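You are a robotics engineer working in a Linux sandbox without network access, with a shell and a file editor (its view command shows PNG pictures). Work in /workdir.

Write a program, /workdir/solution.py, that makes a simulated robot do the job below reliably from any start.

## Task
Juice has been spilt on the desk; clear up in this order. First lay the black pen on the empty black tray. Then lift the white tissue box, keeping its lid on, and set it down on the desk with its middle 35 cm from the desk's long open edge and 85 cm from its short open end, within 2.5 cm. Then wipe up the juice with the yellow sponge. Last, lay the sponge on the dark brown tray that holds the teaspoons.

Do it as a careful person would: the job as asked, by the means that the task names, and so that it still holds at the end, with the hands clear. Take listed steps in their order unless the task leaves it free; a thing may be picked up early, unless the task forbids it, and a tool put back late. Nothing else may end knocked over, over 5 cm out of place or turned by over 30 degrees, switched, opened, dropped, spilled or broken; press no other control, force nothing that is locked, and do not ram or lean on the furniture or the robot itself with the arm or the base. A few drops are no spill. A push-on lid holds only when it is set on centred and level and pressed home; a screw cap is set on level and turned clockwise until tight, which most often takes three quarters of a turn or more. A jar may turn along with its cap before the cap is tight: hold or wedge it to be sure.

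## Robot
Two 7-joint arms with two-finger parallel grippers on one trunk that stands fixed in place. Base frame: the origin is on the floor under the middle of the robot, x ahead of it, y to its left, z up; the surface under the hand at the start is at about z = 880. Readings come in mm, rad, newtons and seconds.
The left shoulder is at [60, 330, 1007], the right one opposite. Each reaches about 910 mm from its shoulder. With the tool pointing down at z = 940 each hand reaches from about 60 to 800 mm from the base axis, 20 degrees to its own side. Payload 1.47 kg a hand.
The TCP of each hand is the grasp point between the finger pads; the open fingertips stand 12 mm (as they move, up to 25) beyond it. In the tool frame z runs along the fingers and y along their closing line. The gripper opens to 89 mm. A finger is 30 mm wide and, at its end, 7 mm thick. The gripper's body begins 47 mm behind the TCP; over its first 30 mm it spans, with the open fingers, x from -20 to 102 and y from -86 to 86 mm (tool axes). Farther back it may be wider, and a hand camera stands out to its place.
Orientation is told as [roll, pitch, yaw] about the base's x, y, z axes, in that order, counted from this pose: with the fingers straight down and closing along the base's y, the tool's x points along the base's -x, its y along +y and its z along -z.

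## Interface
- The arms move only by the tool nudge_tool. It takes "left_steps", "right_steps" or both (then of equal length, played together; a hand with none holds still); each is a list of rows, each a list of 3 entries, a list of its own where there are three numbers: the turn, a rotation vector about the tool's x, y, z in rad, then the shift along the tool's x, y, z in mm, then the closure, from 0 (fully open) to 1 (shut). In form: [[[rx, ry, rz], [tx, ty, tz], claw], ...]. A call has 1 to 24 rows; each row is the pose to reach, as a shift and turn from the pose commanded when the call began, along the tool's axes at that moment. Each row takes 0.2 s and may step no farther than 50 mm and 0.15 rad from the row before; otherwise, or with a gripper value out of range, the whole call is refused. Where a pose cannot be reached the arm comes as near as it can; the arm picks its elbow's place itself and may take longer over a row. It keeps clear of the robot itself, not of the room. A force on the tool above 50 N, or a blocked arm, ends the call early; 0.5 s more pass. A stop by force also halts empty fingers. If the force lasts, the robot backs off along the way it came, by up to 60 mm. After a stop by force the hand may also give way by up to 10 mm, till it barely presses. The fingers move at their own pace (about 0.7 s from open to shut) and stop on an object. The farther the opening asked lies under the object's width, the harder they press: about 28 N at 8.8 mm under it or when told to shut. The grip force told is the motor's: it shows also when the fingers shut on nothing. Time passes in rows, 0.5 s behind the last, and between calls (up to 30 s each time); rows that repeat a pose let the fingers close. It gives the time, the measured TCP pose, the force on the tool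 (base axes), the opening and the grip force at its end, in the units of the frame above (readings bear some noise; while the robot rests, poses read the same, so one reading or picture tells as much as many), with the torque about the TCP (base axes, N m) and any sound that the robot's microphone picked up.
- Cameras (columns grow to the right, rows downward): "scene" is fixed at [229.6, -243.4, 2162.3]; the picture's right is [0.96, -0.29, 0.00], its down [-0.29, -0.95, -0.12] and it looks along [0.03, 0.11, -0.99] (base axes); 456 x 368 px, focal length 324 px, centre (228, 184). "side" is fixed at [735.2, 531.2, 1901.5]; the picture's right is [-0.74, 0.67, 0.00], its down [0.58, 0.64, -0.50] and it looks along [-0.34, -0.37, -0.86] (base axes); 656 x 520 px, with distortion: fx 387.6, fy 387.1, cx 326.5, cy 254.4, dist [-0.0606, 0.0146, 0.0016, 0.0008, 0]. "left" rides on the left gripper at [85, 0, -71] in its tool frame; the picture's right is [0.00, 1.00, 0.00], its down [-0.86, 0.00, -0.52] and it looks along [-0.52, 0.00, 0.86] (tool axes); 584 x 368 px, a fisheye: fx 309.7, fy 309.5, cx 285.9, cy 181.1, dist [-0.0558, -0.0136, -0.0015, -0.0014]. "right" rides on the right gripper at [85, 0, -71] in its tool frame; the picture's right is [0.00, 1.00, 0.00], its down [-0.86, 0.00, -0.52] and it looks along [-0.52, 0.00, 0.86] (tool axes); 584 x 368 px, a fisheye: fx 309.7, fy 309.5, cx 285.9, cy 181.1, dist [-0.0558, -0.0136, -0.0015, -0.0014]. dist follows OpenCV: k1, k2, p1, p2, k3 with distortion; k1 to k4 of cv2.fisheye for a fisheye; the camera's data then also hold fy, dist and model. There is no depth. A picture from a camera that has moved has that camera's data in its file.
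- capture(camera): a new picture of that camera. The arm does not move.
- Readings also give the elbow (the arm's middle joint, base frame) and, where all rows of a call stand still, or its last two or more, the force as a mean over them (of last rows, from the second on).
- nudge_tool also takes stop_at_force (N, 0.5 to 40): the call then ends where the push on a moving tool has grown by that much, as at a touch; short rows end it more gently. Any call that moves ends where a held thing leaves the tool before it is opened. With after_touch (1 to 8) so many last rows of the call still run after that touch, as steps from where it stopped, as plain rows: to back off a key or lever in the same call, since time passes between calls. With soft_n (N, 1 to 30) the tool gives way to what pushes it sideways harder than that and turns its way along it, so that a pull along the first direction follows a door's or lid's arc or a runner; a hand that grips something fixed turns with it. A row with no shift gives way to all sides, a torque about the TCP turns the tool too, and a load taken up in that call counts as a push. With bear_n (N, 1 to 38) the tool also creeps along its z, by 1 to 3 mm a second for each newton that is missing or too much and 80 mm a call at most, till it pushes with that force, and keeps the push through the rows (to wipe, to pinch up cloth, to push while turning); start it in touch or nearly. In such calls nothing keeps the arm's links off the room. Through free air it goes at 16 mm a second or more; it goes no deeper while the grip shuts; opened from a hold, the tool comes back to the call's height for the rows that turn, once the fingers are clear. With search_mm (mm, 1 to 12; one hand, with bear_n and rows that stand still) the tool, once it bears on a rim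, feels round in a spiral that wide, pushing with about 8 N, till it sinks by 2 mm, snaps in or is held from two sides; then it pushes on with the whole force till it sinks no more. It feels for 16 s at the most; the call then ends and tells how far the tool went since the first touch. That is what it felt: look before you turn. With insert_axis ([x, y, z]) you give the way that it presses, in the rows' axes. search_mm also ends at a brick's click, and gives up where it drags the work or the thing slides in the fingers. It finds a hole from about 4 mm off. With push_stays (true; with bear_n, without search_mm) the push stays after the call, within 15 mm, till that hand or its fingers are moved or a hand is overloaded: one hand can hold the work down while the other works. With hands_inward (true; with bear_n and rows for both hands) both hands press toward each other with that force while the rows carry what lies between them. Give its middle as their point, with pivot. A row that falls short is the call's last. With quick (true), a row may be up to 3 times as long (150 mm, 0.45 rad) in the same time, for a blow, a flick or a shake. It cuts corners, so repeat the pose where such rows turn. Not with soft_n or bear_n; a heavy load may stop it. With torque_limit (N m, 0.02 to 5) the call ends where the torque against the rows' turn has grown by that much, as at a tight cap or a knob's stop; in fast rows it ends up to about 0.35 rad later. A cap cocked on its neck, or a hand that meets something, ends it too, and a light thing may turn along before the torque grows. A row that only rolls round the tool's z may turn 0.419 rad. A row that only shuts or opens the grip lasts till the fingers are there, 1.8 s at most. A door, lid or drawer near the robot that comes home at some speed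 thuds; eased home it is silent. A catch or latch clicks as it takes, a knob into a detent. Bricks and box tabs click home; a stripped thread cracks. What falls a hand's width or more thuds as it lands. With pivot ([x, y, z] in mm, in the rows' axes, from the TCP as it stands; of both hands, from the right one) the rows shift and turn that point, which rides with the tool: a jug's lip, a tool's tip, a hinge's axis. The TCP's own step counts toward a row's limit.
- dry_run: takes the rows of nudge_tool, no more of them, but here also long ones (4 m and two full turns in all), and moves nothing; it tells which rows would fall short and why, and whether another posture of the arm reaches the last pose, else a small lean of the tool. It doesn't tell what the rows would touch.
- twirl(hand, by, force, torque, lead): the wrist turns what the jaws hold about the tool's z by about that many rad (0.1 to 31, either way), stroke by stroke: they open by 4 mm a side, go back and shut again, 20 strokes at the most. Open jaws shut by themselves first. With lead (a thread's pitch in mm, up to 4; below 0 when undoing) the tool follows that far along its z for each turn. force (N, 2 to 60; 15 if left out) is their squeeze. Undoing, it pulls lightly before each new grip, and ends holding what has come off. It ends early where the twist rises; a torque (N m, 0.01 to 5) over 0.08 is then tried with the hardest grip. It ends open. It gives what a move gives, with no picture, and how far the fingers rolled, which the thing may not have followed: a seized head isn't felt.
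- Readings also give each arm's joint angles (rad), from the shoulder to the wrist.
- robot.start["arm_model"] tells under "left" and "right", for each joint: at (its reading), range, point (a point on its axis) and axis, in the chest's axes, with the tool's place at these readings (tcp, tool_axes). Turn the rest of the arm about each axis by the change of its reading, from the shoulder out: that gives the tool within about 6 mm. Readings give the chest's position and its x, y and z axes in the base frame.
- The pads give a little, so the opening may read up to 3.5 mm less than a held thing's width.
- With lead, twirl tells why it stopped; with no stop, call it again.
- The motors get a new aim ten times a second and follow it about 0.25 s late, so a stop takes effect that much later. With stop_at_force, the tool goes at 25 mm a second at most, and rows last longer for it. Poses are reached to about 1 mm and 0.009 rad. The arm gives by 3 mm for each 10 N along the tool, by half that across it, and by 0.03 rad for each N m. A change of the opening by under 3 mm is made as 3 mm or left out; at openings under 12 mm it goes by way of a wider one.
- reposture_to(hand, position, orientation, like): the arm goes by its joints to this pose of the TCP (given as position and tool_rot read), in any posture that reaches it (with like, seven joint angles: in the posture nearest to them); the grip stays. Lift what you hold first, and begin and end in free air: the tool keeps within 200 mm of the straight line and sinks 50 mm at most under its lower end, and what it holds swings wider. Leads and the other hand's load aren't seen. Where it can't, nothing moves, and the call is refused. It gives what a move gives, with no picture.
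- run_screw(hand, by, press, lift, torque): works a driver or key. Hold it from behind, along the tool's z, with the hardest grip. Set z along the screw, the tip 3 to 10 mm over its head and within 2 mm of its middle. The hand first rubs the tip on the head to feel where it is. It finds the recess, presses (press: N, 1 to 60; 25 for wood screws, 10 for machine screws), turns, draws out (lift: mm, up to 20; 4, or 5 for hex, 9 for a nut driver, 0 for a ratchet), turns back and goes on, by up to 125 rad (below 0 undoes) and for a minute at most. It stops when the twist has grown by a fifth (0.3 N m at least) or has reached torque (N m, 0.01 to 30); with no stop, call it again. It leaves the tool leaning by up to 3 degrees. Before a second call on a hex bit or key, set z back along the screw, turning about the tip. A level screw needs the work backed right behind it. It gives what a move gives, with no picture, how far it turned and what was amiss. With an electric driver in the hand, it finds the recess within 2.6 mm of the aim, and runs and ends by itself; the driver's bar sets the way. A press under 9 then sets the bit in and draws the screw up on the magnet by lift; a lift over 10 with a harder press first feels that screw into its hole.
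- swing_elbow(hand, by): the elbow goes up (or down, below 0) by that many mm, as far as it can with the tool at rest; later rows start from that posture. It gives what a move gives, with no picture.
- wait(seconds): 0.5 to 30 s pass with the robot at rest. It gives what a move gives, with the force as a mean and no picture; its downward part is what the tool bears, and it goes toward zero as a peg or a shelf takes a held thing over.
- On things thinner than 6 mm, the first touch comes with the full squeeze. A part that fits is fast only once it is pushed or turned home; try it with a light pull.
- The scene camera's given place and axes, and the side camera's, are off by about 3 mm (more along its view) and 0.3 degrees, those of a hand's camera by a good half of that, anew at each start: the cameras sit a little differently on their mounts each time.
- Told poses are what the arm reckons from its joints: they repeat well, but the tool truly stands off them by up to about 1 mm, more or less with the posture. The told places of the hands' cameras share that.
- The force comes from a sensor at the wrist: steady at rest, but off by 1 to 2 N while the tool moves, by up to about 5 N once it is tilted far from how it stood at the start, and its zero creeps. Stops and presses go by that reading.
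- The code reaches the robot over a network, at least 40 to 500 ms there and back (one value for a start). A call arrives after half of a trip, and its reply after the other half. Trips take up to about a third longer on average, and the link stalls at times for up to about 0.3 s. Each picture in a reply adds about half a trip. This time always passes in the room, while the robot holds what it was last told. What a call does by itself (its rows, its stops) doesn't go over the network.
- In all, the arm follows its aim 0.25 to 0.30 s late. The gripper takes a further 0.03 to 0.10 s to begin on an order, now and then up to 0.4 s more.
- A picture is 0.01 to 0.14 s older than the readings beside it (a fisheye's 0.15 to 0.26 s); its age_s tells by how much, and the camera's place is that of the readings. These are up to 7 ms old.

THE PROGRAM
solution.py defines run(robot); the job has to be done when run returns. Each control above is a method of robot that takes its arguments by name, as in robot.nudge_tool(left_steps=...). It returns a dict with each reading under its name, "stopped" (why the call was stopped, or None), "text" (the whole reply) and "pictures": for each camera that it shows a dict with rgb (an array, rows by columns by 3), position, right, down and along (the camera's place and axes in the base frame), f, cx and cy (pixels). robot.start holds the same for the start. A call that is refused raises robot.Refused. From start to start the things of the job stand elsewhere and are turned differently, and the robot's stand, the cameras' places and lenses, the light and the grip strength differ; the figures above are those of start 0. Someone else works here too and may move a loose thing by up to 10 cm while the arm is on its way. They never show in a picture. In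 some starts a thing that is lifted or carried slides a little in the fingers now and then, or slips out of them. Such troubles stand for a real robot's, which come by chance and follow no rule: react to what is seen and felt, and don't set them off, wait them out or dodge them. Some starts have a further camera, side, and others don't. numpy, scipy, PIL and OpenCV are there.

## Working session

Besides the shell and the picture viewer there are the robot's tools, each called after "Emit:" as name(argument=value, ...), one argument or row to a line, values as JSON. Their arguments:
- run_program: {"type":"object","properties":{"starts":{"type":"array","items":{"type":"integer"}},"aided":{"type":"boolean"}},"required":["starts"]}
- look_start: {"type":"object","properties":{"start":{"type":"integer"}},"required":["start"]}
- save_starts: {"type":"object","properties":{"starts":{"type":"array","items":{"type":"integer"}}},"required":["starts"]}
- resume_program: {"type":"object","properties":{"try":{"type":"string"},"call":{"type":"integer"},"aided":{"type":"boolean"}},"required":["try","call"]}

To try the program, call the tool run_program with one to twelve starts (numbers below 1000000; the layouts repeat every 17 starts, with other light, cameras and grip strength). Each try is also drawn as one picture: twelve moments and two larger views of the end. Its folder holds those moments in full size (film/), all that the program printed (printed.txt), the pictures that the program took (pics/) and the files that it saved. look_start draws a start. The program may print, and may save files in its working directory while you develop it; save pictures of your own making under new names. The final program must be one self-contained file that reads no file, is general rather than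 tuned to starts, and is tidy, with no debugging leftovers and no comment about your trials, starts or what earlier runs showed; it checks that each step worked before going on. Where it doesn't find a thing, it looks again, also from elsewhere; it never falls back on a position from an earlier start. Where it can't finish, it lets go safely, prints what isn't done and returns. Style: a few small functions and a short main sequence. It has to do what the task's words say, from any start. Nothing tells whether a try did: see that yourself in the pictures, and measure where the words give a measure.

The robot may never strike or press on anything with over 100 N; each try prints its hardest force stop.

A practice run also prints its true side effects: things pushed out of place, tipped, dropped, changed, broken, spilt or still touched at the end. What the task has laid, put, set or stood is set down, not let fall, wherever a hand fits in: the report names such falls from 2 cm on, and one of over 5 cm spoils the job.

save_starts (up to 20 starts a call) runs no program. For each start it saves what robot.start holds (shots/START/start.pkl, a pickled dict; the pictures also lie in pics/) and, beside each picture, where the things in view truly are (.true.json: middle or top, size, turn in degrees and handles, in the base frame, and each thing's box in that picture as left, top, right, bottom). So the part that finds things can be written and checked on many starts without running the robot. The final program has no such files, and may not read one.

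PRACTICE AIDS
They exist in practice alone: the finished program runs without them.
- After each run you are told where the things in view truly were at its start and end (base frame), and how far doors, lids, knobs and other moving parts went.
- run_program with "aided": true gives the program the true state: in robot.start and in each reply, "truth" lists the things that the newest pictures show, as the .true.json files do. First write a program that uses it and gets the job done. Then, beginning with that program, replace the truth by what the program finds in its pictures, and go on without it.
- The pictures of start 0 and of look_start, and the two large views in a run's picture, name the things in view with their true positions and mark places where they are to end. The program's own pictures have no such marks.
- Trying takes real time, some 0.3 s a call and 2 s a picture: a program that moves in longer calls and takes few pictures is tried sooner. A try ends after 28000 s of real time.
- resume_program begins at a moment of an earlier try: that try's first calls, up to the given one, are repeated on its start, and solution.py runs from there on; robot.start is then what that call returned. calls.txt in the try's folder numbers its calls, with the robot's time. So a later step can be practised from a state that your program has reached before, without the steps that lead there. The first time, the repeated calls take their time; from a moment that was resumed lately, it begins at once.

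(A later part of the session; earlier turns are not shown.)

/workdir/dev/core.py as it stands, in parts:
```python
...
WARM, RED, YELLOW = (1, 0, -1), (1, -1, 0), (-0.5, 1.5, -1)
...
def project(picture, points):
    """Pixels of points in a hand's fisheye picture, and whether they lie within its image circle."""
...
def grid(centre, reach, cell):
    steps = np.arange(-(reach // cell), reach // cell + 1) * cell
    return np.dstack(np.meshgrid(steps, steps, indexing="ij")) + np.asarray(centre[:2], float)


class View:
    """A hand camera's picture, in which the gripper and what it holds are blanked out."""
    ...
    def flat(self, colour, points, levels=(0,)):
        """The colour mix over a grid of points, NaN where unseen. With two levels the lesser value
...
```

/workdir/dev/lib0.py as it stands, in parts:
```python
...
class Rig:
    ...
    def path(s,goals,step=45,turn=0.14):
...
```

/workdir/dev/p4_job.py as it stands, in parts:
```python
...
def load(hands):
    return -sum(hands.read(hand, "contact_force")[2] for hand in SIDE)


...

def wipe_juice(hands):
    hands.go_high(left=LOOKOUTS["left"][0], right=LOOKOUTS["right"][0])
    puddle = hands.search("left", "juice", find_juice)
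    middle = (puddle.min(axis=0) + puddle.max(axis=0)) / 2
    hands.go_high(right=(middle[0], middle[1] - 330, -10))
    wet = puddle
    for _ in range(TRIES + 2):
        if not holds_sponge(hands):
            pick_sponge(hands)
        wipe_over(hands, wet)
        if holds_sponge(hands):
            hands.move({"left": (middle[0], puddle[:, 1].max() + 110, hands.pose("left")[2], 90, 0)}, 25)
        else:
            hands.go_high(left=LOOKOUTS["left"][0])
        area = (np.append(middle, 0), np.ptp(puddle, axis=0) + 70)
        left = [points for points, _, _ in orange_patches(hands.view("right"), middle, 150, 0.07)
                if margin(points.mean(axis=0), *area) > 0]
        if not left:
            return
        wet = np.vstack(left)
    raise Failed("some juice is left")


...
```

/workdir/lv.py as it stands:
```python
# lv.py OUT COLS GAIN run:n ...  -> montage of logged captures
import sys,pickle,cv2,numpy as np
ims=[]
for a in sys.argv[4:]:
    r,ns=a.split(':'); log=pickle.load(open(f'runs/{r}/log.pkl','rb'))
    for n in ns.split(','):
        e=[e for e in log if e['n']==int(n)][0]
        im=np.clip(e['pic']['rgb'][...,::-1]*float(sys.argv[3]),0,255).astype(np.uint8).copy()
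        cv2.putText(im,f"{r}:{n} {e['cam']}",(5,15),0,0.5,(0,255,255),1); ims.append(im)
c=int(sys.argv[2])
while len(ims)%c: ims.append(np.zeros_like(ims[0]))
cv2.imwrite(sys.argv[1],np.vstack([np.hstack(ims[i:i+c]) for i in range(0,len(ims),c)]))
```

View /workdir/runs/009_start5/film.png

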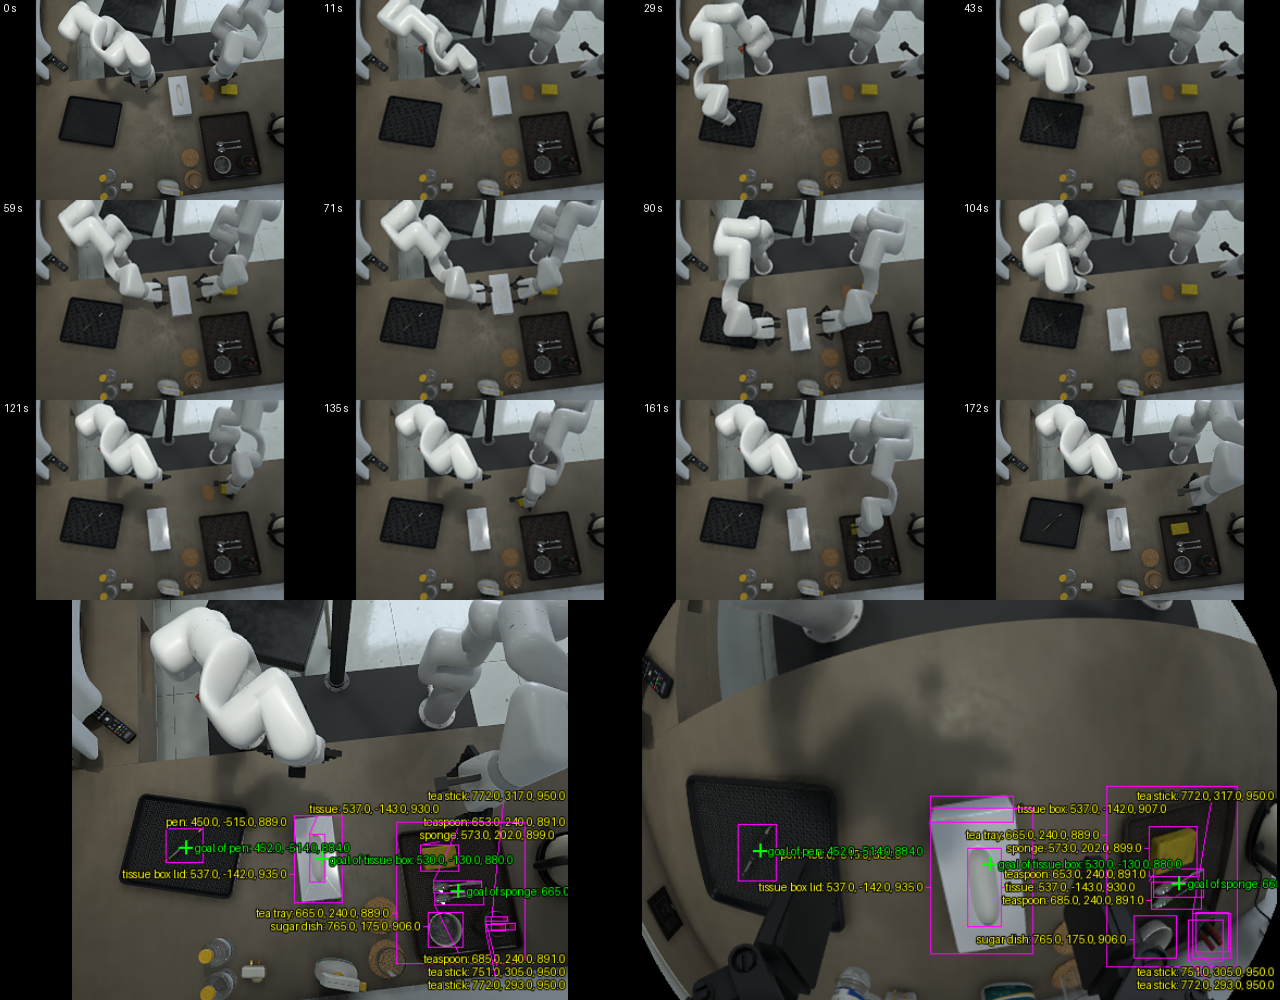

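```bash
cd /workdir && for s in 1 2; do echo == $s; grep -v capture runs/009_start$s/trace.txt | cut -c1-215 | sed 's/put_pen_on_tray/ppt/; s/move_box.shift_box/sb/;s/wipe_juice/wj/'; done; grep -h find_corner runs/009*/trace.txt
```

```text
== 1
1 t2.2 go_high L [369.7, 340.7, 1245.5] 25,15 F[0.0, -0.4, 0.3] w88.8/0.0 e1303 R [370.2, -300.5, 1245.4] -15,15 F[0.0, 0.0, -0.2] w88.8/0.1 e1302 
       find_corner [236.5, 714.4, -0.5] score [444.88   1.28] 
       find [463.6, -501.6, 27.0] score 0.99 black tray true [466.0, -502.0, 884.0] 27.0
       find [347.7, -164.7, 83.0] score 0.68 pen true [351.0, -161.0, 885.0] 83.0
5 t8.1 ppt/pick_pen/close_in R [347.3, -164.2, 1029.8] -97,0 F[0.0, -0.1, 0.3] w40.4/0.1 e1288 
       find [350.6, -165.2, 82.0] score 0.71 pen true [351.0, -161.0, 885.0] 83.0
7 t9.7 ppt/pick_pen/close_in R [350.0, -165.4, 955.0] -98,0 F[-0.1, 0.0, 0.2] w40.0/0.1 e1293 
       find [350.6, -165.2, 82.0] score 0.72 pen true [351.0, -161.0, 885.0] 83.0
9 t10.9 ppt/pick_pen/close_in R [350.4, -164.2, 955.0] -98,0 F[-0.1, 0.1, 0.1] w40.0/0.0 e1293 
10 t15.0 ppt/pick_pen/feel_down/level R [350.8, -164.6, 904.5] -98,0 F[-0.5, 0.1, 0.7] w40.4/0.2 e1297 stopped in row 17 (right hand): touch
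11 t15.9 ppt/pick_pen/level R [351.0, -164.8, 906.7] -98,0 F[-0.2, 0.0, 0.0] w40.4/0.0 e1298 
12 t17.3 ppt/pick_pen/grip R [351.2, -164.8, 906.6] -98,0 F[0.0, 0.0, 0.0] w0.0/21.3 e1298 
13 t18.2 ppt/pick_pen/let_go/grip R [351.2, -164.8, 906.6] -98,0 F[0.0, 0.0, 0.0] w40.0/0.0 e1298 
14 t20.3 ppt/pick_pen/let_go/level R [350.2, -164.6, 1010.2] -98,0 F[0.0, 0.0, -0.1] w40.0/0.0 e1289 
15 t24.4 ppt/locate/search/go_high R [370.9, -300.5, 1244.0] -15,15 F[-0.1, 0.0, 0.0] w88.8/0.0 e1302 
       find [463.8, -502.1, 27.0] score 0.99 black tray true [466.0, -502.0, 884.0] 27.0
       find [430.3, -210.7, 70.0] score 0.61 pen true [435.0, -212.0, 885.0] 71.0
18 t30.2 ppt/pick_pen/close_in R [429.8, -210.6, 1029.5] -110,0 F[0.0, -0.2, -0.1] w39.6/0.0 e1302 
       find [433.4, -215.0, 71.0] score 0.69 pen true [435.0, -212.0, 885.0] 71.0
20 t31.8 ppt/pick_pen/close_in R [433.7, -215.4, 955.7] -109,0 F[0.1, -0.1, 0.1] w39.6/0.1 e1303 
       find [434.0, -213.6, 69.0] score 0.63 pen true [435.0, -212.0, 885.0] 71.0
22 t33.0 ppt/pick_pen/close_in R [433.1, -213.7, 954.3] -111,0 F[0.1, 0.0, 0.1] w39.6/0.1 e1303 
23 t36.9 ppt/pick_pen/feel_down/level R [434.0, -213.7, 904.4] -111,0 F[-0.2, -0.2, 0.8] w39.6/0.3 e1303 stopped in row 16 (right hand): touch
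24 t37.8 ppt/pick_pen/level R [434.0, -213.7, 906.6] -111,0 F[-0.1, 0.0, 0.1] w39.6/0.0 e1303 
25 t38.7 ppt/pick_pen/grip R [433.8, -213.6, 906.5] -111,0 F[-0.2, 0.0, 0.1] w10.0/28.4 e1303 
26 t40.6 ppt/lay_pen/level R [433.8, -213.2, 946.3] -111,0 F[0.0, 0.1, -0.2] w10.0/27.4 e1304 
27 t44.9 ppt/lay_pen R [463.2, -503.0, 946.4] -111,0 F[0.0, 0.1, 0.1] w10.0/28.0 e1303 
28 t48.0 ppt/lay_pen/feel_down/level R [462.8, -502.5, 909.6] -111,0 F[-0.3, 0.0, 2.0] w10.0/27.6 e1302 
29 t49.4 ppt/lay_pen/let_go/grip R [463.1, -502.6, 908.5] -111,0 F[0.1, 0.0, 0.3] w34.4/0.1 e1300 
30 t51.5 ppt/lay_pen/let_go/level R [462.6, -502.3, 1010.7] -111,0 F[0.0, -0.1, 0.1] w34.4/0.0 e1302 
32 t56.5 ppt/locate/search/go_high R [372.0, -299.5, 1244.3] -15,15 F[0.1, 0.0, 0.1] w88.4/0.2 e1303 
       find [462.7, -502.3, 26.0] score 0.99 black tray true [465.0, -502.0, 884.0] 27.0
34 t59.1 move_box/locate/search/go_high R [328.8, -109.7, 1244.1] -10,15 F[-0.2, -0.2, 0.1] w88.4/0.1 e1303 
       find [407.8, 3.6, 0.0] score 0.95 tissue box true [410.0, 0.0, 907.0] 180.0
36 t63.9 sb L [407.8, 106.4, 1029.5] 90,45 F[-0.5, -1.1, 0.9] w88.8/0.0 e1296 R [407.6, -99.6, 1030.5] -90,45 F[0.0, -0.1, 0.1] w88.4/0.1 e1295 
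       find [417.3, -5.9, 0.0] score 0.92 tissue box true [410.0, 0.0, 907.0] 180.0
       find [413.8, 5.1, 0.0] score 0.93 tissue box true [410.0, 0.0, 907.0] 180.0
39 t65.6 sb L [416.1, 102.5, 975.4] 90,45 F[-0.4, -1.2, 0.5] w88.8/0.0 e1301 R [415.3, -104.1, 974.5] -90,45 F[-0.3, -0.3, 0.2] w88.4/0.0 e1300 
       find [408.6, 3.1, 0.0] score 0.9 tissue box true [410.0, 0.0, 907.0] 180.0
       find [404.6, 5.1, -1.0] score 0.86 tissue box true [410.0, 0.0, 907.0] 180.0
42 t67.1 sb L [407.4, 107.4, 975.5] 89,45 F[-0.1, -1.3, 0.7] w88.8/0.1 e1300 R [405.7, -97.9, 975.1] -90,45 F[0.0, 0.0, -0.1] w88.4/0.1 e1299 
       find [407.1, 5.1, 0.0] score 0.88 tissue box true [410.0, 0.0, 907.0] 180.0
       find [412.1, 4.1, -1.0] score 0.86 tissue box true [410.0, 0.0, 907.0] 180.0
45 t68.8 sb L [410.0, 95.0, 974.7] 90,45 F[-0.1, -1.2, 1.0] w88.8/0.0 e1301 R [409.2, -86.4, 974.9] -91,45 F[-0.1, -0.1, -0.1] w88.4/0.1 e1300 
46 t73.1 sb L [410.7, 95.7, 907.2] 90,45 F[-0.2, -0.7, 0.7] w88.8/0.1 e1303 R [409.5, -86.6, 907.3] -91,45 F[-0.1, -0.1, 0.2] w88.4/0.1 e1304 
47 t74.8 sb L [410.1, 78.5, 906.2] 89,45 F[-0.2, -1.0, 0.4] w88.8/0.0 e1304 R [408.5, -69.8, 907.2] -90,45 F[0.3, -0.6, 0.0] w88.8/0.5 e1304 
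48 t77.1 sb/carry_box L [413.7, 77.6, 905.9] 89,45 F[-1.2, 22.0, 1.8] w89.2/0.7 e1304 R [412.7, -67.9, 906.3] -91,45 F[0.1, -22.7, -0.5] w89.2/1.7 e1304 
49 t79.5 sb/carry_box L [412.9, 77.8, 945.0] 90,45 F[0.0, 21.7, -0.8] w89.2/0.6 e1303 R [412.0, -67.5, 945.0] -91,45 F[-0.3, -22.6, -1.5] w89.2/1.9 e1303 
50 t81.8 sb/carry_box L [470.7, 30.5, 944.5] 90,45 F[0.2, 20.7, -1.2] w89.2/0.7 e1299 R [469.0, -114.8, 946.3] -90,45 F[-0.6, -21.8, -0.8] w89.6/2.8 e1303 
51 t84.1 sb/carry_box L [528.4, -18.8, 944.2] 90,44 F[-1.1, 21.2, -1.3] w89.2/1.2 e1279 R [526.2, -163.6, 947.1] -91,45 F[0.5, -22.3, -0.5] w89.6/2.5 e1294 
52 t86.4 sb/carry_box L [584.2, -66.0, 944.1] 90,44 F[-1.5, 20.8, -1.6] w89.6/1.5 e1247 R [582.5, -210.4, 946.4] -91,44 F[1.3, -22.0, -0.8] w90.0/3.1 e1273 
53 t89.1 sb/carry_box L [585.5, -66.5, 908.0] 90,44 F[-1.2, 21.9, 1.7] w89.6/1.0 e1237 R [583.3, -211.1, 908.2] -91,44 F[1.8, -23.3, 0.2] w90.0/3.5 e1265 
54 t91.1 sb L [578.3, -64.4, 908.9] 89,45 F[-0.8, 0.2, 1.0] w88.8/0.4 e1239 R [579.1, -212.4, 906.2] -90,46 F[-0.2, -0.6, 0.0] w88.4/0.1 e1262 stopped in row 6 (right hand): the held thing left the t
55 t93.0 sb L [586.4, -45.4, 908.2] 89,45 F[-0.1, -1.0, 0.3] w88.8/0.0 e1240 R [582.8, -231.6, 907.7] -91,45 F[-0.2, 0.0, 0.3] w88.4/0.1 e1262 
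56 t95.1 sb L [585.6, -36.3, 1029.2] 89,45 F[-0.4, -1.0, 0.3] w88.8/0.1 e1266 R [583.3, -241.6, 1030.6] -91,45 F[0.0, 0.1, -0.1] w88.4/0.1 e1281 
       find [587.9, -143.5, 0.0] score 0.92 tissue box true [581.0, -138.0, 907.0] 180.0
       find [583.6, -131.5, 0.0] score 0.92 tissue box true [581.0, -138.0, 907.0] 180.0
59 t100.1 go_high R [369.6, -299.1, 1245.1] -15,15 F[0.1, 0.2, 0.1] w88.4/0.0 e1304 
60 t103.1 search/go_high L [480.2, 170.6, 1245.1] 91,15 F[-0.3, -0.2, 0.2] w88.8/0.1 e1300 
       find [722.9, 237.9, 0.0] score 0.79 brown tray true [715.0, 240.0, 884.0] 180.0
       free_spot [624.9, 183.9, 90.0] score 0.79 
62 t107.1 wj/go_high L [370.6, 340.2, 1245.1] 25,15 F[-0.4, -0.9, 0.1] w88.8/0.1 e1303 R [369.2, -299.9, 1244.9] -15,15 F[-0.1, 0.1, 0.0] w88.4/0.1 e1304 
       find_juice [402.0, 173.0] score 0.23 
64 t109.1 wj/go_high R [400.6, -154.1, 1245.4] -10,15 F[-0.1, 0.2, 0.3] w88.4/0.0 e1293 
       find [400.3, 295.7, 80.0] score 0.93 sponge true [400.0, 300.0, 895.0] 
66 t112.7 wj/pick_sponge/close_in L [399.8, 295.4, 1039.6] 80,0 F[-0.6, -0.4, 0.2] w80.0/0.0 e1291 
       find [404.2, 295.1, 83.0] score 0.94 sponge true [400.0, 300.0, 895.0] 
68 t114.2 wj/pick_sponge/close_in L [404.6, 295.4, 965.1] 83,0 F[-0.4, -0.1, 0.1] w80.0/0.1 e1295 
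       find [402.8, 295.3, 79.0] score 0.94 sponge true [400.0, 300.0, 895.0] 
70 t115.4 wj/pick_sponge/close_in L [403.1, 295.0, 965.2] 79,0 F[-0.4, 0.1, 0.0] w80.0/0.1 e1295 
71 t119.3 wj/pick_sponge/feel_down/level L [403.3, 295.0, 912.5] 79,0 F[-0.6, -0.5, -0.2] w80.0/0.0 e1299 
72 t120.7 wj/pick_sponge/grip L [403.7, 295.0, 915.0] 79,0 F[-1.0, -0.2, 3.8] w41.6/8.2 e1299 
73 t122.4 wj/pick_sponge/level L [403.0, 294.8, 951.3] 79,0 F[0.0, -0.3, -0.2] w43.2/5.2 e1294 
74 t125.1 wj/wipe_over L [335.9, 148.0, 951.4] 90,0 F[0.1, -0.3, -0.1] w43.2/5.8 e1293 
75 t128.2 wj/wipe_over/feel_down/level L [336.6, 147.7, 917.1] 90,0 F[-0.4, -0.4, 1.7] w43.2/6.0 e1296 stopped in row 12 (left hand): touch
76 t131.7 wj/wipe_over L [459.5, 147.3, 913.1] 90,0 F[-3.3, -0.4, 4.2] w43.6/7.5 e1302 
77 t135.2 wj/wipe_over L [339.4, 146.6, 912.0] 90,0 F[3.0, 0.0, 4.8] w43.6/7.2 e1297 
78 t137.3 wj/wipe_over L [335.3, 202.1, 912.1] 90,0 F[-0.1, -3.0, 4.8] w43.6/7.5 e1286 
79 t140.8 wj/wipe_over L [458.3, 204.6, 911.5] 90,0 F[-4.1, -0.2, 5.6] w43.6/7.2 e1303 
80 t144.3 wj/wipe_over L [340.3, 203.0, 912.2] 90,0 F[2.7, 0.3, 4.5] w43.6/7.2 e1289 
81 t146.2 wj/wipe_over/level L [338.3, 203.3, 949.4] 90,0 F[-0.3, -0.4, -0.6] w43.2/6.2 e1284 
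82 t148.7 wj L [397.8, 324.1, 950.1] 90,0 F[-0.6, 0.0, -0.2] w43.2/5.7 e1293 
84 t153.0 put_sponge_on_tray L [625.8, 184.1, 949.5] 90,0 F[-0.5, 0.1, -0.4] w43.2/5.5 e1256 
85 t155.9 put_sponge_on_tray/feel_down/level L [625.5, 183.8, 920.7] 90,0 F[0.1, -0.2, 1.8] w43.2/6.1 e1251 stopped in row 11 (left hand): touch
86 t156.8 put_sponge_on_tray/let_go/grip L [625.0, 183.9, 919.2] 90,0 F[-0.4, -0.1, -0.1] w78.4/0.1 e1252 
87 t158.7 put_sponge_on_tray/let_go/level L [625.4, 183.6, 1010.6] 90,0 F[-0.4, -0.1, 0.3] w78.4/0.0 e1259 
88 t161.4 put_sponge_on_tray/search/go_high L [480.1, 169.3, 1245.7] 90,15 F[0.0, -0.7, -0.1] w88.8/0.1 e1299 
       find [723.1, 236.4, 0.0] score 0.78 brown tray true [715.0, 240.0, 884.0] 180.0
       free_spot [623.1, 216.4, 90.0] score 0.78 
       find [628.8, 186.2, 90.0] score 0.94 sponge true [626.0, 188.0, 899.0] 
== 2
1 t2.0 go_high L [370.2, 340.0, 1244.9] 25,15 F[0.3, 0.0, -0.3] w88.8/0.0 e1303 R [369.9, -299.3, 1245.1] -15,15 F[0.4, -0.1, 0.0] w88.8/0.0 e1300 
       find_corner [186.5, 760.1, -0.5] score [353.21   1.27] 
       find [349.9, -530.8, 45.0] score 0.98 black tray true [352.0, -527.0, 884.0] 45.0
       find [282.1, -102.1, 93.0] score 0.71 pen true [284.0, -106.0, 885.0] -87.0
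5 t7.2 ppt/pick_pen/close_in R [281.8, -103.2, 1030.0] -87,0 F[0.2, -0.1, 0.1] w40.0/0.1 e1284 
       find [285.1, -102.0, 94.0] score 0.67 pen true [284.0, -106.0, 885.0] -87.0
7 t8.8 ppt/pick_pen/close_in R [284.9, -101.7, 954.9] -86,0 F[0.7, 0.2, 0.2] w40.0/0.1 e1289 
       find [286.7, -104.9, 93.0] score 0.76 pen true [284.0, -106.0, 885.0] -87.0
9 t9.9 ppt/pick_pen/close_in R [286.8, -104.9, 955.0] -87,0 F[0.2, -0.2, 0.2] w40.0/0.1 e1288 
10 t13.9 ppt/pick_pen/feel_down/level R [287.2, -104.8, 904.3] -87,0 F[0.1, -0.2, 0.8] w40.0/0.0 e1295 stopped in row 17 (right hand): touch
11 t14.8 ppt/pick_pen/level R [287.0, -105.1, 906.4] -87,0 F[0.3, 0.0, 0.1] w40.0/0.1 e1293 
12 t16.2 ppt/pick_pen/grip R [287.0, -105.1, 906.4] -87,0 F[0.3, 0.1, 0.1] w9.9/25.2 e1293 
13 t18.1 ppt/lay_pen/level R [286.4, -105.4, 946.0] -87,0 F[0.3, -0.1, 0.2] w9.9/25.0 e1289 
14 t23.5 ppt/lay_pen R [347.5, -497.5, 946.3] -87,0 F[0.2, 0.0, -0.1] w9.9/25.0 e1263 
15 t24.8 ppt/lay_pen R [349.9, -531.0, 946.5] -87,0 F[0.1, 0.0, -0.1] w9.9/25.0 e1269 
16 t28.2 ppt/lay_pen/feel_down/level R [350.2, -531.0, 909.9] -87,0 F[0.2, 0.0, 0.6] w9.9/24.5 e1275 stopped in row 12 (right hand): touch
17 t29.1 ppt/lay_pen/let_go/grip R [350.2, -531.0, 909.9] -87,0 F[0.1, 0.0, 0.1] w34.7/0.1 e1275 
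18 t31.1 ppt/lay_pen/let_go/level R [350.0, -530.8, 1009.9] -87,0 F[0.1, -0.4, 0.0] w34.7/0.0 e1267 
20 t32.1 ppt/locate/search/go_high R [349.1, -530.5, 1030.0] -87,0 F[0.4, 0.0, 0.0] w34.7/0.1 e1267 
21 t35.8 ppt/locate/search/go_high R [369.1, -300.7, 1245.9] -15,15 F[0.0, -0.2, 0.1] w88.8/0.0 e1302 
       find [349.8, -532.6, 45.0] score 0.97 black tray true [352.0, -527.0, 884.0] 45.0
23 t38.4 move_box/locate/search/go_high R [329.4, -110.3, 1245.1] -10,15 F[-0.1, -0.3, 0.2] w88.8/0.0 e1303 
       find [356.5, 57.9, 180.0] score 0.92 tissue box true [360.0, 50.0, 907.0] 180.0
25 t43.1 sb L [355.4, 161.0, 1030.2] 90,45 F[0.4, 0.3, 0.0] w88.8/0.0 e1270 R [356.8, -44.2, 1030.2] -89,45 F[0.2, -0.3, 0.1] w88.8/0.0 e1285 
       find [364.5, 44.4, 0.0] score 0.91 tissue box true [360.0, 50.0, 907.0] 180.0
       find [362.0, 57.9, 0.0] score 0.92 tissue box true [360.0, 50.0, 907.0] 180.0
28 t44.8 sb L [363.5, 154.3, 974.6] 90,45 F[0.6, 0.0, 0.1] w88.8/0.0 e1282 R [363.2, -52.3, 974.9] -90,45 F[0.3, -0.2, 0.5] w88.8/0.1 e1291 
       find [357.8, 54.2, 0.0] score 0.89 tissue box true [360.0, 50.0, 907.0] 180.0
       find [361.0, 55.3, 179.0] score 0.85 tissue box true [360.0, 50.0, 907.0] 180.0
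31 t46.1 sb L [360.7, 145.9, 974.9] 90,45 F[0.4, 0.3, -0.3] w88.8/0.2 e1281 R [358.3, -35.6, 974.7] -90,45 F[0.2, 0.0, 0.3] w88.8/0.0 e1294 
32 t50.4 sb L [360.0, 145.5, 907.3] 89,45 F[0.6, -0.1, 0.0] w88.8/0.0 e1295 R [358.8, -36.8, 907.3] -90,45 F[0.1, 0.0, 0.4] w88.8/0.0 e1302 
33 t52.1 sb L [360.0, 128.6, 906.6] 90,45 F[0.3, 0.2, -0.1] w88.8/0.1 e1297 R [358.7, -19.4, 906.9] -90,45 F[0.4, -0.5, 0.6] w88.8/0.6 e1302 
34 t54.3 sb/carry_box L [362.9, 127.7, 906.5] 90,45 F[0.6, 22.0, -0.5] w89.3/0.8 e1298 R [361.0, -18.2, 906.5] -91,45 F[-0.3, -22.0, 2.8] w89.3/0.7 e1302 
35 t56.8 sb/carry_box L [362.0, 126.9, 947.3] 90,45 F[0.9, 22.0, -1.0] w89.3/0.8 e1288 R [360.3, -18.4, 943.6] -91,45 F[-0.2, -22.0, -1.9] w89.6/1.7 e1299 
36 t59.2 sb/carry_box L [419.1, 79.0, 945.8] 90,45 F[0.7, 20.6, -1.4] w89.3/1.0 e1304 R [417.2, -66.3, 945.3] -91,44 F[-0.3, -20.2, -1.1] w89.6/2.1 e1302 
37 t61.9 sb/carry_box L [477.7, 29.2, 945.1] 90,44 F[0.7, 21.1, -1.7] w89.3/0.6 e1298 R [475.2, -115.9, 946.5] -91,45 F[0.1, -20.6, -0.7] w89.6/2.0 e1302 
38 t64.2 sb/carry_box L [533.5, -20.7, 945.0] 90,44 F[-0.1, 20.8, -1.5] w89.6/1.7 e1277 R [531.1, -165.5, 946.2] -91,45 F[0.9, -20.7, 0.4] w89.9/2.4 e1292 
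39 t66.9 sb/carry_box L [534.7, -21.7, 907.7] 90,44 F[-0.7, 22.2, 1.2] w89.6/1.8 e1269 R [532.0, -166.1, 907.2] -91,45 F[1.4, -22.9, 0.4] w89.9/3.3 e1285 
40 t68.6 sb L [528.8, -18.4, 908.6] 88,45 F[0.4, 0.2, -0.1] w88.8/0.0 e1270 R [527.9, -169.7, 907.2] -91,45 F[0.2, -0.1, 0.2] w88.8/0.0 e1283 stopped in row 6 (right hand): the held thing left the to
41 t70.2 sb L [535.1, -0.6, 907.6] 89,45 F[0.5, 0.4, -0.4] w88.8/0.1 e1270 R [531.5, -187.3, 907.6] -91,45 F[0.5, -0.2, 0.4] w88.8/0.0 e1284 
42 t72.3 sb L [535.5, 8.6, 1030.6] 89,45 F[0.5, 0.4, -0.1] w88.8/0.1 e1291 R [531.5, -196.5, 1030.4] -91,45 F[0.3, -0.2, 0.2] w88.8/0.1 e1299 
       find [530.9, -99.4, 0.0] score 0.92 tissue box true [531.0, -94.0, 907.0] 180.0
       find [528.9, -85.1, 0.0] score 0.92 tissue box true [531.0, -94.0, 907.0] 180.0
45 t77.2 go_high R [370.0, -300.3, 1244.4] -15,15 F[0.2, -0.4, 0.0] w88.8/0.1 e1302 
46 t79.9 search/go_high L [480.2, 170.4, 1245.7] 90,15 F[0.0, 0.5, -0.3] w88.8/0.0 e1300 
       find [673.2, 289.4, 1.0] score 0.72 brown tray true [665.0, 290.0, 884.0] 180.0
       free_spot [437.5, 45.2, 91.0] score 0.72 
48 t83.5 wj/go_high L [369.7, 339.7, 1244.5] 25,15 F[0.2, 0.5, -0.3] w88.8/0.0 e1303 R [370.1, -299.9, 1245.0] -15,15 F[0.3, 0.1, 0.2] w88.8/0.1 e1303 
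       find_juice [351.0, 223.0] score 0.22 
50 t86.0 wj/go_high R [348.1, -103.0, 1245.5] -10,15 F[0.2, 0.1, 0.3] w88.8/0.0 e1300 
       find [349.3, 344.8, 81.0] score 0.94 sponge true [350.0, 350.0, 895.0] 
52 t89.4 wj/pick_sponge/close_in L [349.4, 345.0, 1039.8] 81,0 F[-0.1, 0.2, 0.2] w80.0/0.0 e1267 
       find [349.1, 343.3, 79.0] score 0.94 sponge true [350.0, 350.0, 895.0] 
54 t90.9 wj/pick_sponge/close_in L [348.9, 343.4, 965.4] 79,0 F[0.0, 0.5, 0.3] w80.0/0.0 e1270 
       find [348.9, 342.8, 80.0] score 0.94 sponge true [350.0, 350.0, 895.0] 
56 t91.9 wj/pick_sponge/close_in L [349.1, 342.2, 965.3] 80,0 F[-0.2, 0.4, -0.3] w80.0/0.0 e1270 
57 t95.8 wj/pick_sponge/feel_down/level L [349.3, 342.4, 912.6] 80,0 F[0.2, 0.4, 0.0] w80.0/0.1 e1278 
58 t97.1 wj/pick_sponge/grip L [349.6, 342.7, 914.3] 80,0 F[-0.2, 0.4, 3.0] w44.5/6.4 e1277 
59 t98.8 wj/pick_sponge/level L [348.7, 342.4, 951.3] 80,0 F[-0.1, 0.5, -0.5] w44.0/5.7 e1271 
60 t101.5 wj/wipe_over L [287.0, 199.4, 951.2] 90,0 F[0.0, 0.6, -0.1] w44.0/5.6 e1257 
61 t104.6 wj/wipe_over/feel_down/level L [287.4, 199.3, 916.0] 90,0 F[-0.2, 0.7, 1.6] w44.5/5.6 e1263 stopped in row 12 (left hand): touch
62 t108.1 wj/wipe_over L [409.2, 199.7, 910.9] 90,0 F[-3.2, 0.2, 4.9] w44.5/6.3 e1304 
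63 t111.6 wj/wipe_over L [290.0, 199.6, 910.8] 90,0 F[3.5, 0.6, 4.7] w44.5/6.4 e1264 
64 t113.5 wj/wipe_over L [285.1, 253.0, 910.4] 90,0 F[0.7, -3.2, 5.1] w44.5/6.6 e1245 
65 t117.0 wj/wipe_over L [409.1, 255.0, 909.6] 90,0 F[-3.5, 0.2, 5.1] w44.5/6.5 e1302 
66 t120.4 wj/wipe_over L [289.3, 252.6, 909.2] 90,0 F[3.9, 1.0, 5.3] w44.8/6.3 e1248 
67 t122.3 wj/wipe_over/level L [286.7, 253.8, 950.3] 90,0 F[0.3, 0.7, -0.5] w44.0/5.5 e1241 
68 t124.8 wj L [348.9, 373.6, 949.5] 90,0 F[0.1, 0.6, -0.5] w44.0/5.2 e1270 
70 t129.8 put_sponge_on_tray L [437.3, 44.6, 949.9] 91,0 F[0.0, 0.7, -0.6] w44.0/5.1 e1298 
71 t132.6 put_sponge_on_tray/feel_down/level L [437.3, 44.4, 916.6] 91,0 F[0.3, 0.4, 0.5] w44.5/6.1 e1296 
72 t133.9 put_sponge_on_tray/let_go/grip L [437.5, 44.5, 915.4] 91,0 F[0.2, 0.5, -0.3] w78.4/0.1 e1296 
73 t135.8 put_sponge_on_tray/let_go/level L [437.6, 44.9, 1010.8] 91,0 F[0.2, 0.7, -0.4] w78.4/0.0 e1301 
74 t138.2 put_sponge_on_tray/search/go_high L [480.6, 169.7, 1244.0] 90,15 F[-0.1, 0.4, 0.0] w88.8/0.0 e1299 
       find [673.2, 287.7, 0.0] score 0.73 brown tray true [665.0, 290.0, 884.0] 180.0
       free_spot [575.2, 223.7, 90.0] score 0.73 
       find [439.6, 50.1, 91.0] score 0.93 sponge true [437.0, 51.0, 895.0] 
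77 t142.4 pick_sponge/locate/search/go_high L [370.1, 339.9, 1245.5] 25,15 F[0.5, 0.3, -0.4] w88.8/0.0 e1304 
       find [435.3, 48.2, 90.0] score 0.92 sponge true [437.0, 51.0, 895.0] 
79 t146.5 put_sponge_on_tray/pick_sponge/close_in L [435.9, 47.6, 1040.7] 90,0 F[0.2, 0.6, 0.0] w80.0/0.0 e1300 
       find [437.8, 45.2, 90.0] score 0.94 sponge true [437.0, 51.0, 895.0] 
81 t147.9 put_sponge_on_tray/pick_sponge/close_in L [437.9, 45.6, 964.3] 90,0 F[0.3, 0.7, 0.1] w80.0/0.1 e1298 
       find [438.8, 43.7, 90.0] score 0.94 sponge true [437.0, 51.0, 895.0] 
83 t149.0 put_sponge_on_tray/pick_sponge/close_in L [438.7, 43.8, 966.0] 90,0 F[0.4, 0.8, -0.3] w80.0/0.0 e1299 
84 t152.8 put_sponge_on_tray/pick_sponge/feel_down/level L [438.6, 44.1, 912.2] 90,0 F[0.2, 0.5, -0.3] w80.0/0.0 e1295 
85 t154.1 put_sponge_on_tray/pick_sponge/grip L [439.2, 43.6, 914.3] 90,0 F[-0.1, 0.6, 2.7] w44.5/6.7 e1295 
86 t155.8 put_sponge_on_tray/pick_sponge/level L [439.1, 43.7, 951.1] 90,0 F[0.0, 0.6, -0.5] w44.0/4.8 e1298 
87 t159.3 put_sponge_on_tray L [574.9, 223.9, 950.9] 90,0 F[0.3, 0.8, -0.5] w44.0/5.3 e1284 
88 t162.5 put_sponge_on_tray/feel_down/level L [575.0, 223.9, 918.7] 90,0 F[0.0, 0.5, 1.9] w44.5/5.6 e1280 stopped in row 11 (left hand): touch
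89 t164.0 put_sponge_on_tray/let_go/grip L [574.8, 224.2, 918.0] 90,0 F[0.3, 0.4, -0.4] w78.4/0.0 e1280 
90 t165.8 put_sponge_on_tray/let_go/level L [574.7, 223.6, 1009.6] 90,0 F[0.3, 0.5, -0.3] w78.4/0.1 e1288 
91 t166.8 put_sponge_on_tray/search/go_high L [574.6, 223.7, 1031.1] 90,0 F[0.1, 0.5, -0.5] w78.4/0.1 e1288 
92 t169.2 put_sponge_on_tray/search/go_high L [480.0, 169.9, 1244.6] 90,15 F[0.2, 0.3, -0.1] w88.8/0.1 e1300 
       find [674.0, 284.6, -1.0] score 0.72 brown tray true [665.0, 290.0, 884.0] 180.0
       free_spot [429.8, 48.9, 89.0] score 0.72 
       find [575.9, 228.4, 90.0] score 0.94 sponge true [575.0, 231.0, 899.0] 
       find_corner [236.5, 714.4, -0.5] score [444.88   1.28] 
       find_corner [186.5, 760.1, -0.5] score [353.21   1.27] 
       find_corner [182.7, 715.8, 0.0] score [325.84   1.33] 
       find_corner [186.2, 715.6, 0.0] score [342.15   1.35] 
       find_corner [185.2, 708.0, 0.0] score [345.81   1.34] 
       find_corner [234.6, 666.8, 0.0] score [402.47   1.27] 
       find_corner [181.1, 815.8, 0.0] score [407.67   1.25] 
       find_corner [184.9, 712.8, 0.0] score [330.34   1.32] 
```

```bash
cd /workdir && cat > dev/c1.py <<'E'
import sys,pickle,cv2,numpy as np
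sys.path.insert(0,'dev'); from core import *
ims=[]
for r in ['008_start0']+[f'009_start{i}' for i in range(1,9)]:
    log=pickle.load(open(f'runs/{r}/log.pkl','rb'))
    e=log[0]; pic=e['pic']
    T=[t for l in log for t in (l['truth'] or []) if t['name']=='desk top'][0]
    if r.endswith('0'): print(T)
    c=np.array(T['top'][:2])+[-360,800]
    pts=grid(c+[50,-50],100,0.5)
    px,ins=project(pic,np.dstack([pts,np.full(pts.shape[:2],880.)]))
    im=cv2.remap(pic['rgb'],px,None,cv2.INTER_CUBIC)[...,::-1]
    im=np.clip(im*1.6,0,255).astype(np.uint8).copy()
    im[100,::4]=(0,0,255); im[::4,300]=(0,0,255)
    ims.append(im)
    v=View(pic,[])
    w=v.flat(WARM,pts)
    print(r,'y',np.round(np.nanmean(w[160:400],0)[270:331:4],2))
    print(r,'x',np.round(np.nanmean(w[:,0:240],1)[70:131:4],2))
cv2.imwrite('pics/c1.png',np.vstack([np.hstack(ims[i:i+3]) for i in (0,3,6)]))
E
python3 dev/c1.py
```

```text
{'name': 'desk top', 'top': [541.0, -78.0, 880.0], 'size': [708.0, 1585.0], 'yaw': 180.0}
008_start0 y [ 0.13  0.13  0.12  0.11  0.09  0.06  0.03 -0.   -0.02 -0.04 -0.05 -0.05
 -0.05 -0.05 -0.05 -0.06]
008_start0 x [-0.04 -0.04 -0.04 -0.04 -0.04 -0.04 -0.03 -0.    0.04  0.09  0.13  0.15
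  0.15  0.16  0.16  0.16]
009_start1 y [ 0.12  0.1   0.07  0.03 -0.   -0.03 -0.05 -0.06 -0.06 -0.06 -0.07 -0.06
 -0.06 -0.06 -0.06 -0.06]
009_start1 x [-0.05 -0.05 -0.05 -0.05 -0.05 -0.05 -0.05 -0.04 -0.01  0.04  0.1   0.13
  0.14  0.14  0.14  0.14]
009_start2 y [ 0.07  0.04  0.01 -0.01 -0.03 -0.05 -0.06 -0.06 -0.07 -0.07 -0.07 -0.07
 -0.07 -0.07 -0.07 -0.06]
009_start2 x [-0.05 -0.05 -0.05 -0.05 -0.05 -0.05 -0.05 -0.04 -0.02  0.01  0.05  0.1
  0.14  0.15  0.15  0.15]
009_start3 y [ 0.17  0.17  0.16  0.14  0.11  0.07  0.04  0.02  0.   -0.01 -0.01 -0.01
 -0.01 -0.01 -0.01 -0.02]
009_start3 x [-0.   -0.   -0.   -0.   -0.    0.    0.01  0.04  0.08  0.14  0.18  0.19
  0.19  0.2   0.2   0.2 ]
009_start4 y [ 0.17  0.17  0.15  0.12  0.08  0.04  0.01  0.   -0.01 -0.01 -0.01 -0.01
 -0.01 -0.01 -0.01 -0.01]
009_start4 x [-0.   -0.   -0.   -0.    0.    0.    0.    0.    0.01  0.05  0.11  0.17
  0.2   0.21  0.2   0.2 ]
009_start5 y [ 0.01 -0.03 -0.06 -0.08 -0.1  -0.11 -0.11 -0.11 -0.11 -0.11 -0.11 -0.12
 -0.12 -0.12 -0.12 -0.12]
009_start5 x [-0.11 -0.11 -0.11 -0.11 -0.11 -0.11 -0.11 -0.11 -0.09 -0.07 -0.03  0.02
  0.06  0.08  0.09  0.08]
009_start6 y [ 0.18  0.18  0.18  0.17  0.13  0.09  0.05  0.02  0.01  0.   -0.   -0.
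 -0.   -0.   -0.   -0.  ]
009_start6 x [0.01 0.   0.   0.   0.   0.   0.   0.01 0.03 0.07 0.14 0.18 0.19 0.2
 0.2  0.2 ]
009_start7 y [ 0.13  0.12  0.1   0.07  0.04  0.01 -0.01 -0.03 -0.05 -0.06 -0.06 -0.07
 -0.07 -0.07 -0.07 -0.07]
009_start7 x [-0.05 -0.05 -0.05 -0.05 -0.04 -0.04 -0.02  0.01  0.05  0.1   0.14  0.15
  0.15  0.15  0.15  0.15]
009_start8 y [ 0.13  0.11  0.08  0.04  0.01 -0.01 -0.02 -0.02 -0.03 -0.03 -0.03 -0.03
 -0.03 -0.03 -0.03 -0.03]
009_start8 x [-0.02 -0.02 -0.02 -0.02 -0.02 -0.02 -0.02 -0.02 -0.01  0.02  0.07  0.12
  0.16  0.17  0.17  0.17]
```

View /workdir/pics/c1.png

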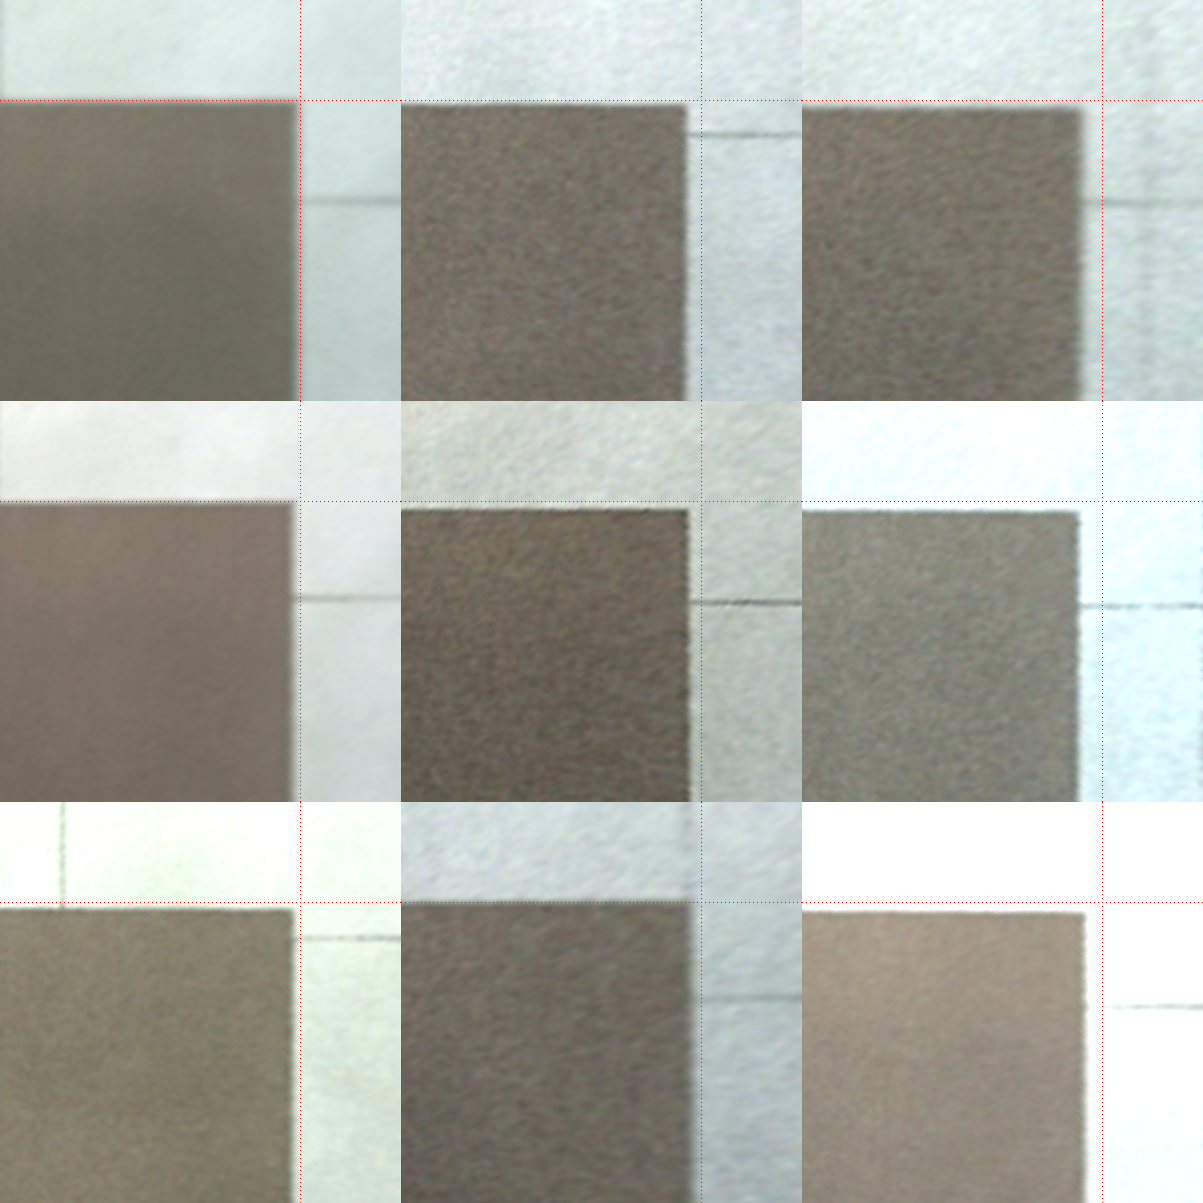

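```bash
cd /workdir && a=""; for s in 1 2 3 4 5 6 7 8; do n=$(grep "capture.*lay_pen" runs/009_start$s/trace.txt | head -1 | cut -d' ' -f1); a="$a 009_start$s:$n"; done; echo $a; python3 lv.py pics/m.png 2 2.0 $a; for s in 3 6; do grep -v capture runs/009_start$s/trace.txt | cut -c1-150 | sed 's/put_pen_on_tray/ppt/; s/move_box.shift_box/sb/;s/wipe_juice/wj/' | grep -E "grip |find |free_spot" | head -40; done
```

```text
009_start1:31 009_start2:19 009_start3:31 009_start4:19 009_start5:19 009_start6:33 009_start7:19 009_start8:18
       find [417.5, -539.5, 6.0] score 0.99 black tray true [421.0, -539.0, 884.0] 7.0
       find [243.5, -178.4, 73.0] score 0.59 pen true [249.0, -174.0, 885.0] 74.0
       find [249.0, -175.2, 74.0] score 0.72 pen true [249.0, -174.0, 885.0] 74.0
       find [248.2, -178.1, 74.0] score 0.71 pen true [249.0, -174.0, 885.0] 74.0
12 t17.1 ppt/pick_pen/grip R [249.0, -177.9, 906.2] -106,0 F[0.1, -0.5, -0.1] w0.0/21.6 e1248 
13 t18.6 ppt/pick_pen/let_go/grip R [249.1, -177.9, 906.3] -106,0 F[0.0, 0.2, 0.0] w40.1/0.1 e1249 
       find [418.1, -538.3, 7.0] score 0.99 black tray true [421.0, -539.0, 884.0] 7.0
       find [266.9, -259.2, 71.0] score 0.69 pen true [272.0, -257.0, 885.0] 71.0
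       find [272.7, -256.6, 70.0] score 0.62 pen true [272.0, -257.0, 885.0] 71.0
       find [271.3, -260.9, 71.0] score 0.62 pen true [272.0, -257.0, 885.0] 71.0
25 t40.0 ppt/pick_pen/grip R [271.6, -261.2, 906.6] -109,0 F[0.5, 0.2, 0.3] w10.1/28.1 e1229 
29 t50.2 ppt/lay_pen/let_go/grip R [419.4, -537.6, 908.2] -109,0 F[0.4, -0.7, 1.2] w34.8/0.1 e1303 
       find [417.9, -538.6, 7.0] score 0.99 black tray true [421.0, -539.0, 884.0] 7.0
       find [356.2, 3.9, 0.0] score 0.94 tissue box true [360.0, 0.0, 907.0] 180.0
       find [364.7, -3.1, 0.0] score 0.92 tissue box true [360.0, 0.0, 907.0] 180.0
       find [364.7, 7.9, 0.0] score 0.92 tissue box true [360.0, 0.0, 907.0] 180.0
       find [357.7, 6.7, 0.0] score 0.9 tissue box true [360.0, 0.0, 907.0] 180.0
       find [355.2, 7.9, 0.0] score 0.85 tissue box true [360.0, 0.0, 907.0] 180.0
       find [540.4, -138.4, 0.0] score 0.92 tissue box true [536.0, -136.0, 907.0] 180.0
       find [536.9, -127.2, 0.0] score 0.92 tissue box true [536.0, -136.0, 907.0] 180.0
       find [669.9, 239.7, 0.0] score 0.81 brown tray true [665.0, 240.0, 884.0] 180.0
       free_spot [571.9, 183.7, 90.0] score 0.81 
       find [349.3, 299.4, 80.0] score 0.94 sponge true [350.0, 300.0, 895.0] 
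       find [350.2, 296.2, 79.0] score 0.94 sponge true [350.0, 300.0, 895.0] 
       find [348.4, 294.9, 81.0] score 0.94 sponge true [350.0, 300.0, 895.0] 
69 t118.8 wj/pick_sponge/grip L [349.5, 294.1, 914.7] 81,0 F[-0.4, 0.1, 3.0] w43.9/6.0 e1279 
83 t154.4 put_sponge_on_tray/let_go/grip L [571.6, 182.7, 916.0] 90,0 F[0.3, 0.1, 0.0] w78.0/0.0 e1277 
       find [669.1, 239.0, 0.0] score 0.81 brown tray true [665.0, 240.0, 884.0] 180.0
       free_spot [569.1, 307.0, 90.0] score 0.81 
       find [573.0, 187.6, 90.0] score 0.95 sponge true [572.0, 188.0, 899.0] 
       find [481.4, -636.0, 12.0] score 0.96 black tray true [482.0, -641.0, 884.0] -168.0
       find [284.9, -232.2, 49.0] score 0.74 pen true [290.0, -226.0, 885.0] 48.0
       find [286.6, -227.7, 49.0] score 0.65 pen true [290.0, -226.0, 885.0] 48.0
       find [286.8, -229.8, 50.0] score 0.65 pen true [290.0, -226.0, 885.0] 48.0
12 t17.8 ppt/pick_pen/grip R [286.6, -230.0, 906.2] -130,0 F[0.1, 0.0, -0.2] w0.0/22.5 e1254 
13 t18.6 ppt/pick_pen/let_go/grip R [286.6, -229.9, 906.2] -130,0 F[0.2, 0.1, -0.1] w40.0/0.1 e1256 
       find [482.1, -636.8, 12.0] score 0.95 black tray true [482.0, -641.0, 884.0] -168.0
       find [368.8, -181.6, 48.0] score 0.74 pen true [373.0, -176.0, 885.0] 47.0
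       find [370.8, -179.3, 49.0] score 0.69 pen true [373.0, -176.0, 885.0] 47.0
       find [370.8, -179.3, 47.0] score 0.71 pen true [373.0, -176.0, 885.0] 47.0
26 t41.5 ppt/pick_pen/grip R [371.2, -179.0, 905.9] -133,0 F[0.3, 0.0, -0.2] w10.0/27.5 e1300 
31 t54.4 ppt/lay_pen/let_go/grip R [482.3, -637.2, 909.6] -133,0 F[0.2, 0.1, 0.1] w34.8/0.0 e1273 
       find [481.9, -634.7, 13.0] score 0.97 black tray true [482.0, -641.0, 884.0] -168.0
       find [409.3, -55.9, 0.0] score 0.95 tissue box true [410.0, -50.0, 907.0] 180.0
       find [415.3, -50.9, 0.0] score 0.92 tissue box true [410.0, -50.0, 907.0] 180.0
       find [412.3, -44.9, 0.0] score 0.9 tissue box true [410.0, -50.0, 907.0] 180.0
       find [406.8, -42.4, 0.0] score 0.89 tissue box true [410.0, -50.0, 907.0] 180.0
       find [405.3, -46.2, 180.0] score 0.85 tissue box true [410.0, -50.0, 907.0] 180.0
       find [594.3, -184.2, 0.0] score 0.93 tissue box true [590.0, -183.0, 907.0] -180.0
       find [591.3, -177.9, 0.0] score 0.92 tissue box true [590.0, -183.0, 907.0] -180.0
       find [721.1, 190.7, 0.0] score 0.84 brown tray true [715.0, 190.0, 884.0] 180.0
       free_spot [623.1, 138.7, 90.0] score 0.84 
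       find [400.6, 248.5, 80.0] score 0.94 sponge true [400.0, 250.0, 895.0] 
       find [400.7, 249.5, 81.0] score 0.94 sponge true [400.0, 250.0, 895.0] 
       find [398.8, 246.7, 82.0] score 0.94 sponge true [400.0, 250.0, 895.0] 
71 t121.6 wj/pick_sponge/grip L [399.6, 246.5, 915.2] 82,0 F[-0.1, 0.3, 3.8] w41.2/7.3 e1301 
85 t156.1 put_sponge_on_tray/let_go/grip L [624.2, 139.3, 918.3] 90,0 F[0.2, -0.3, 0.1] w78.4/0.1 e1245 
       find [720.5, 191.8, 0.0] score 0.84 brown tray true [715.0, 190.0, 884.0] 180.0
       free_spot [624.5, 209.8, 90.0] score 0.84 
       find [624.6, 144.6, 90.0] score 0.95 sponge true [624.0, 142.0, 899.0] 
```

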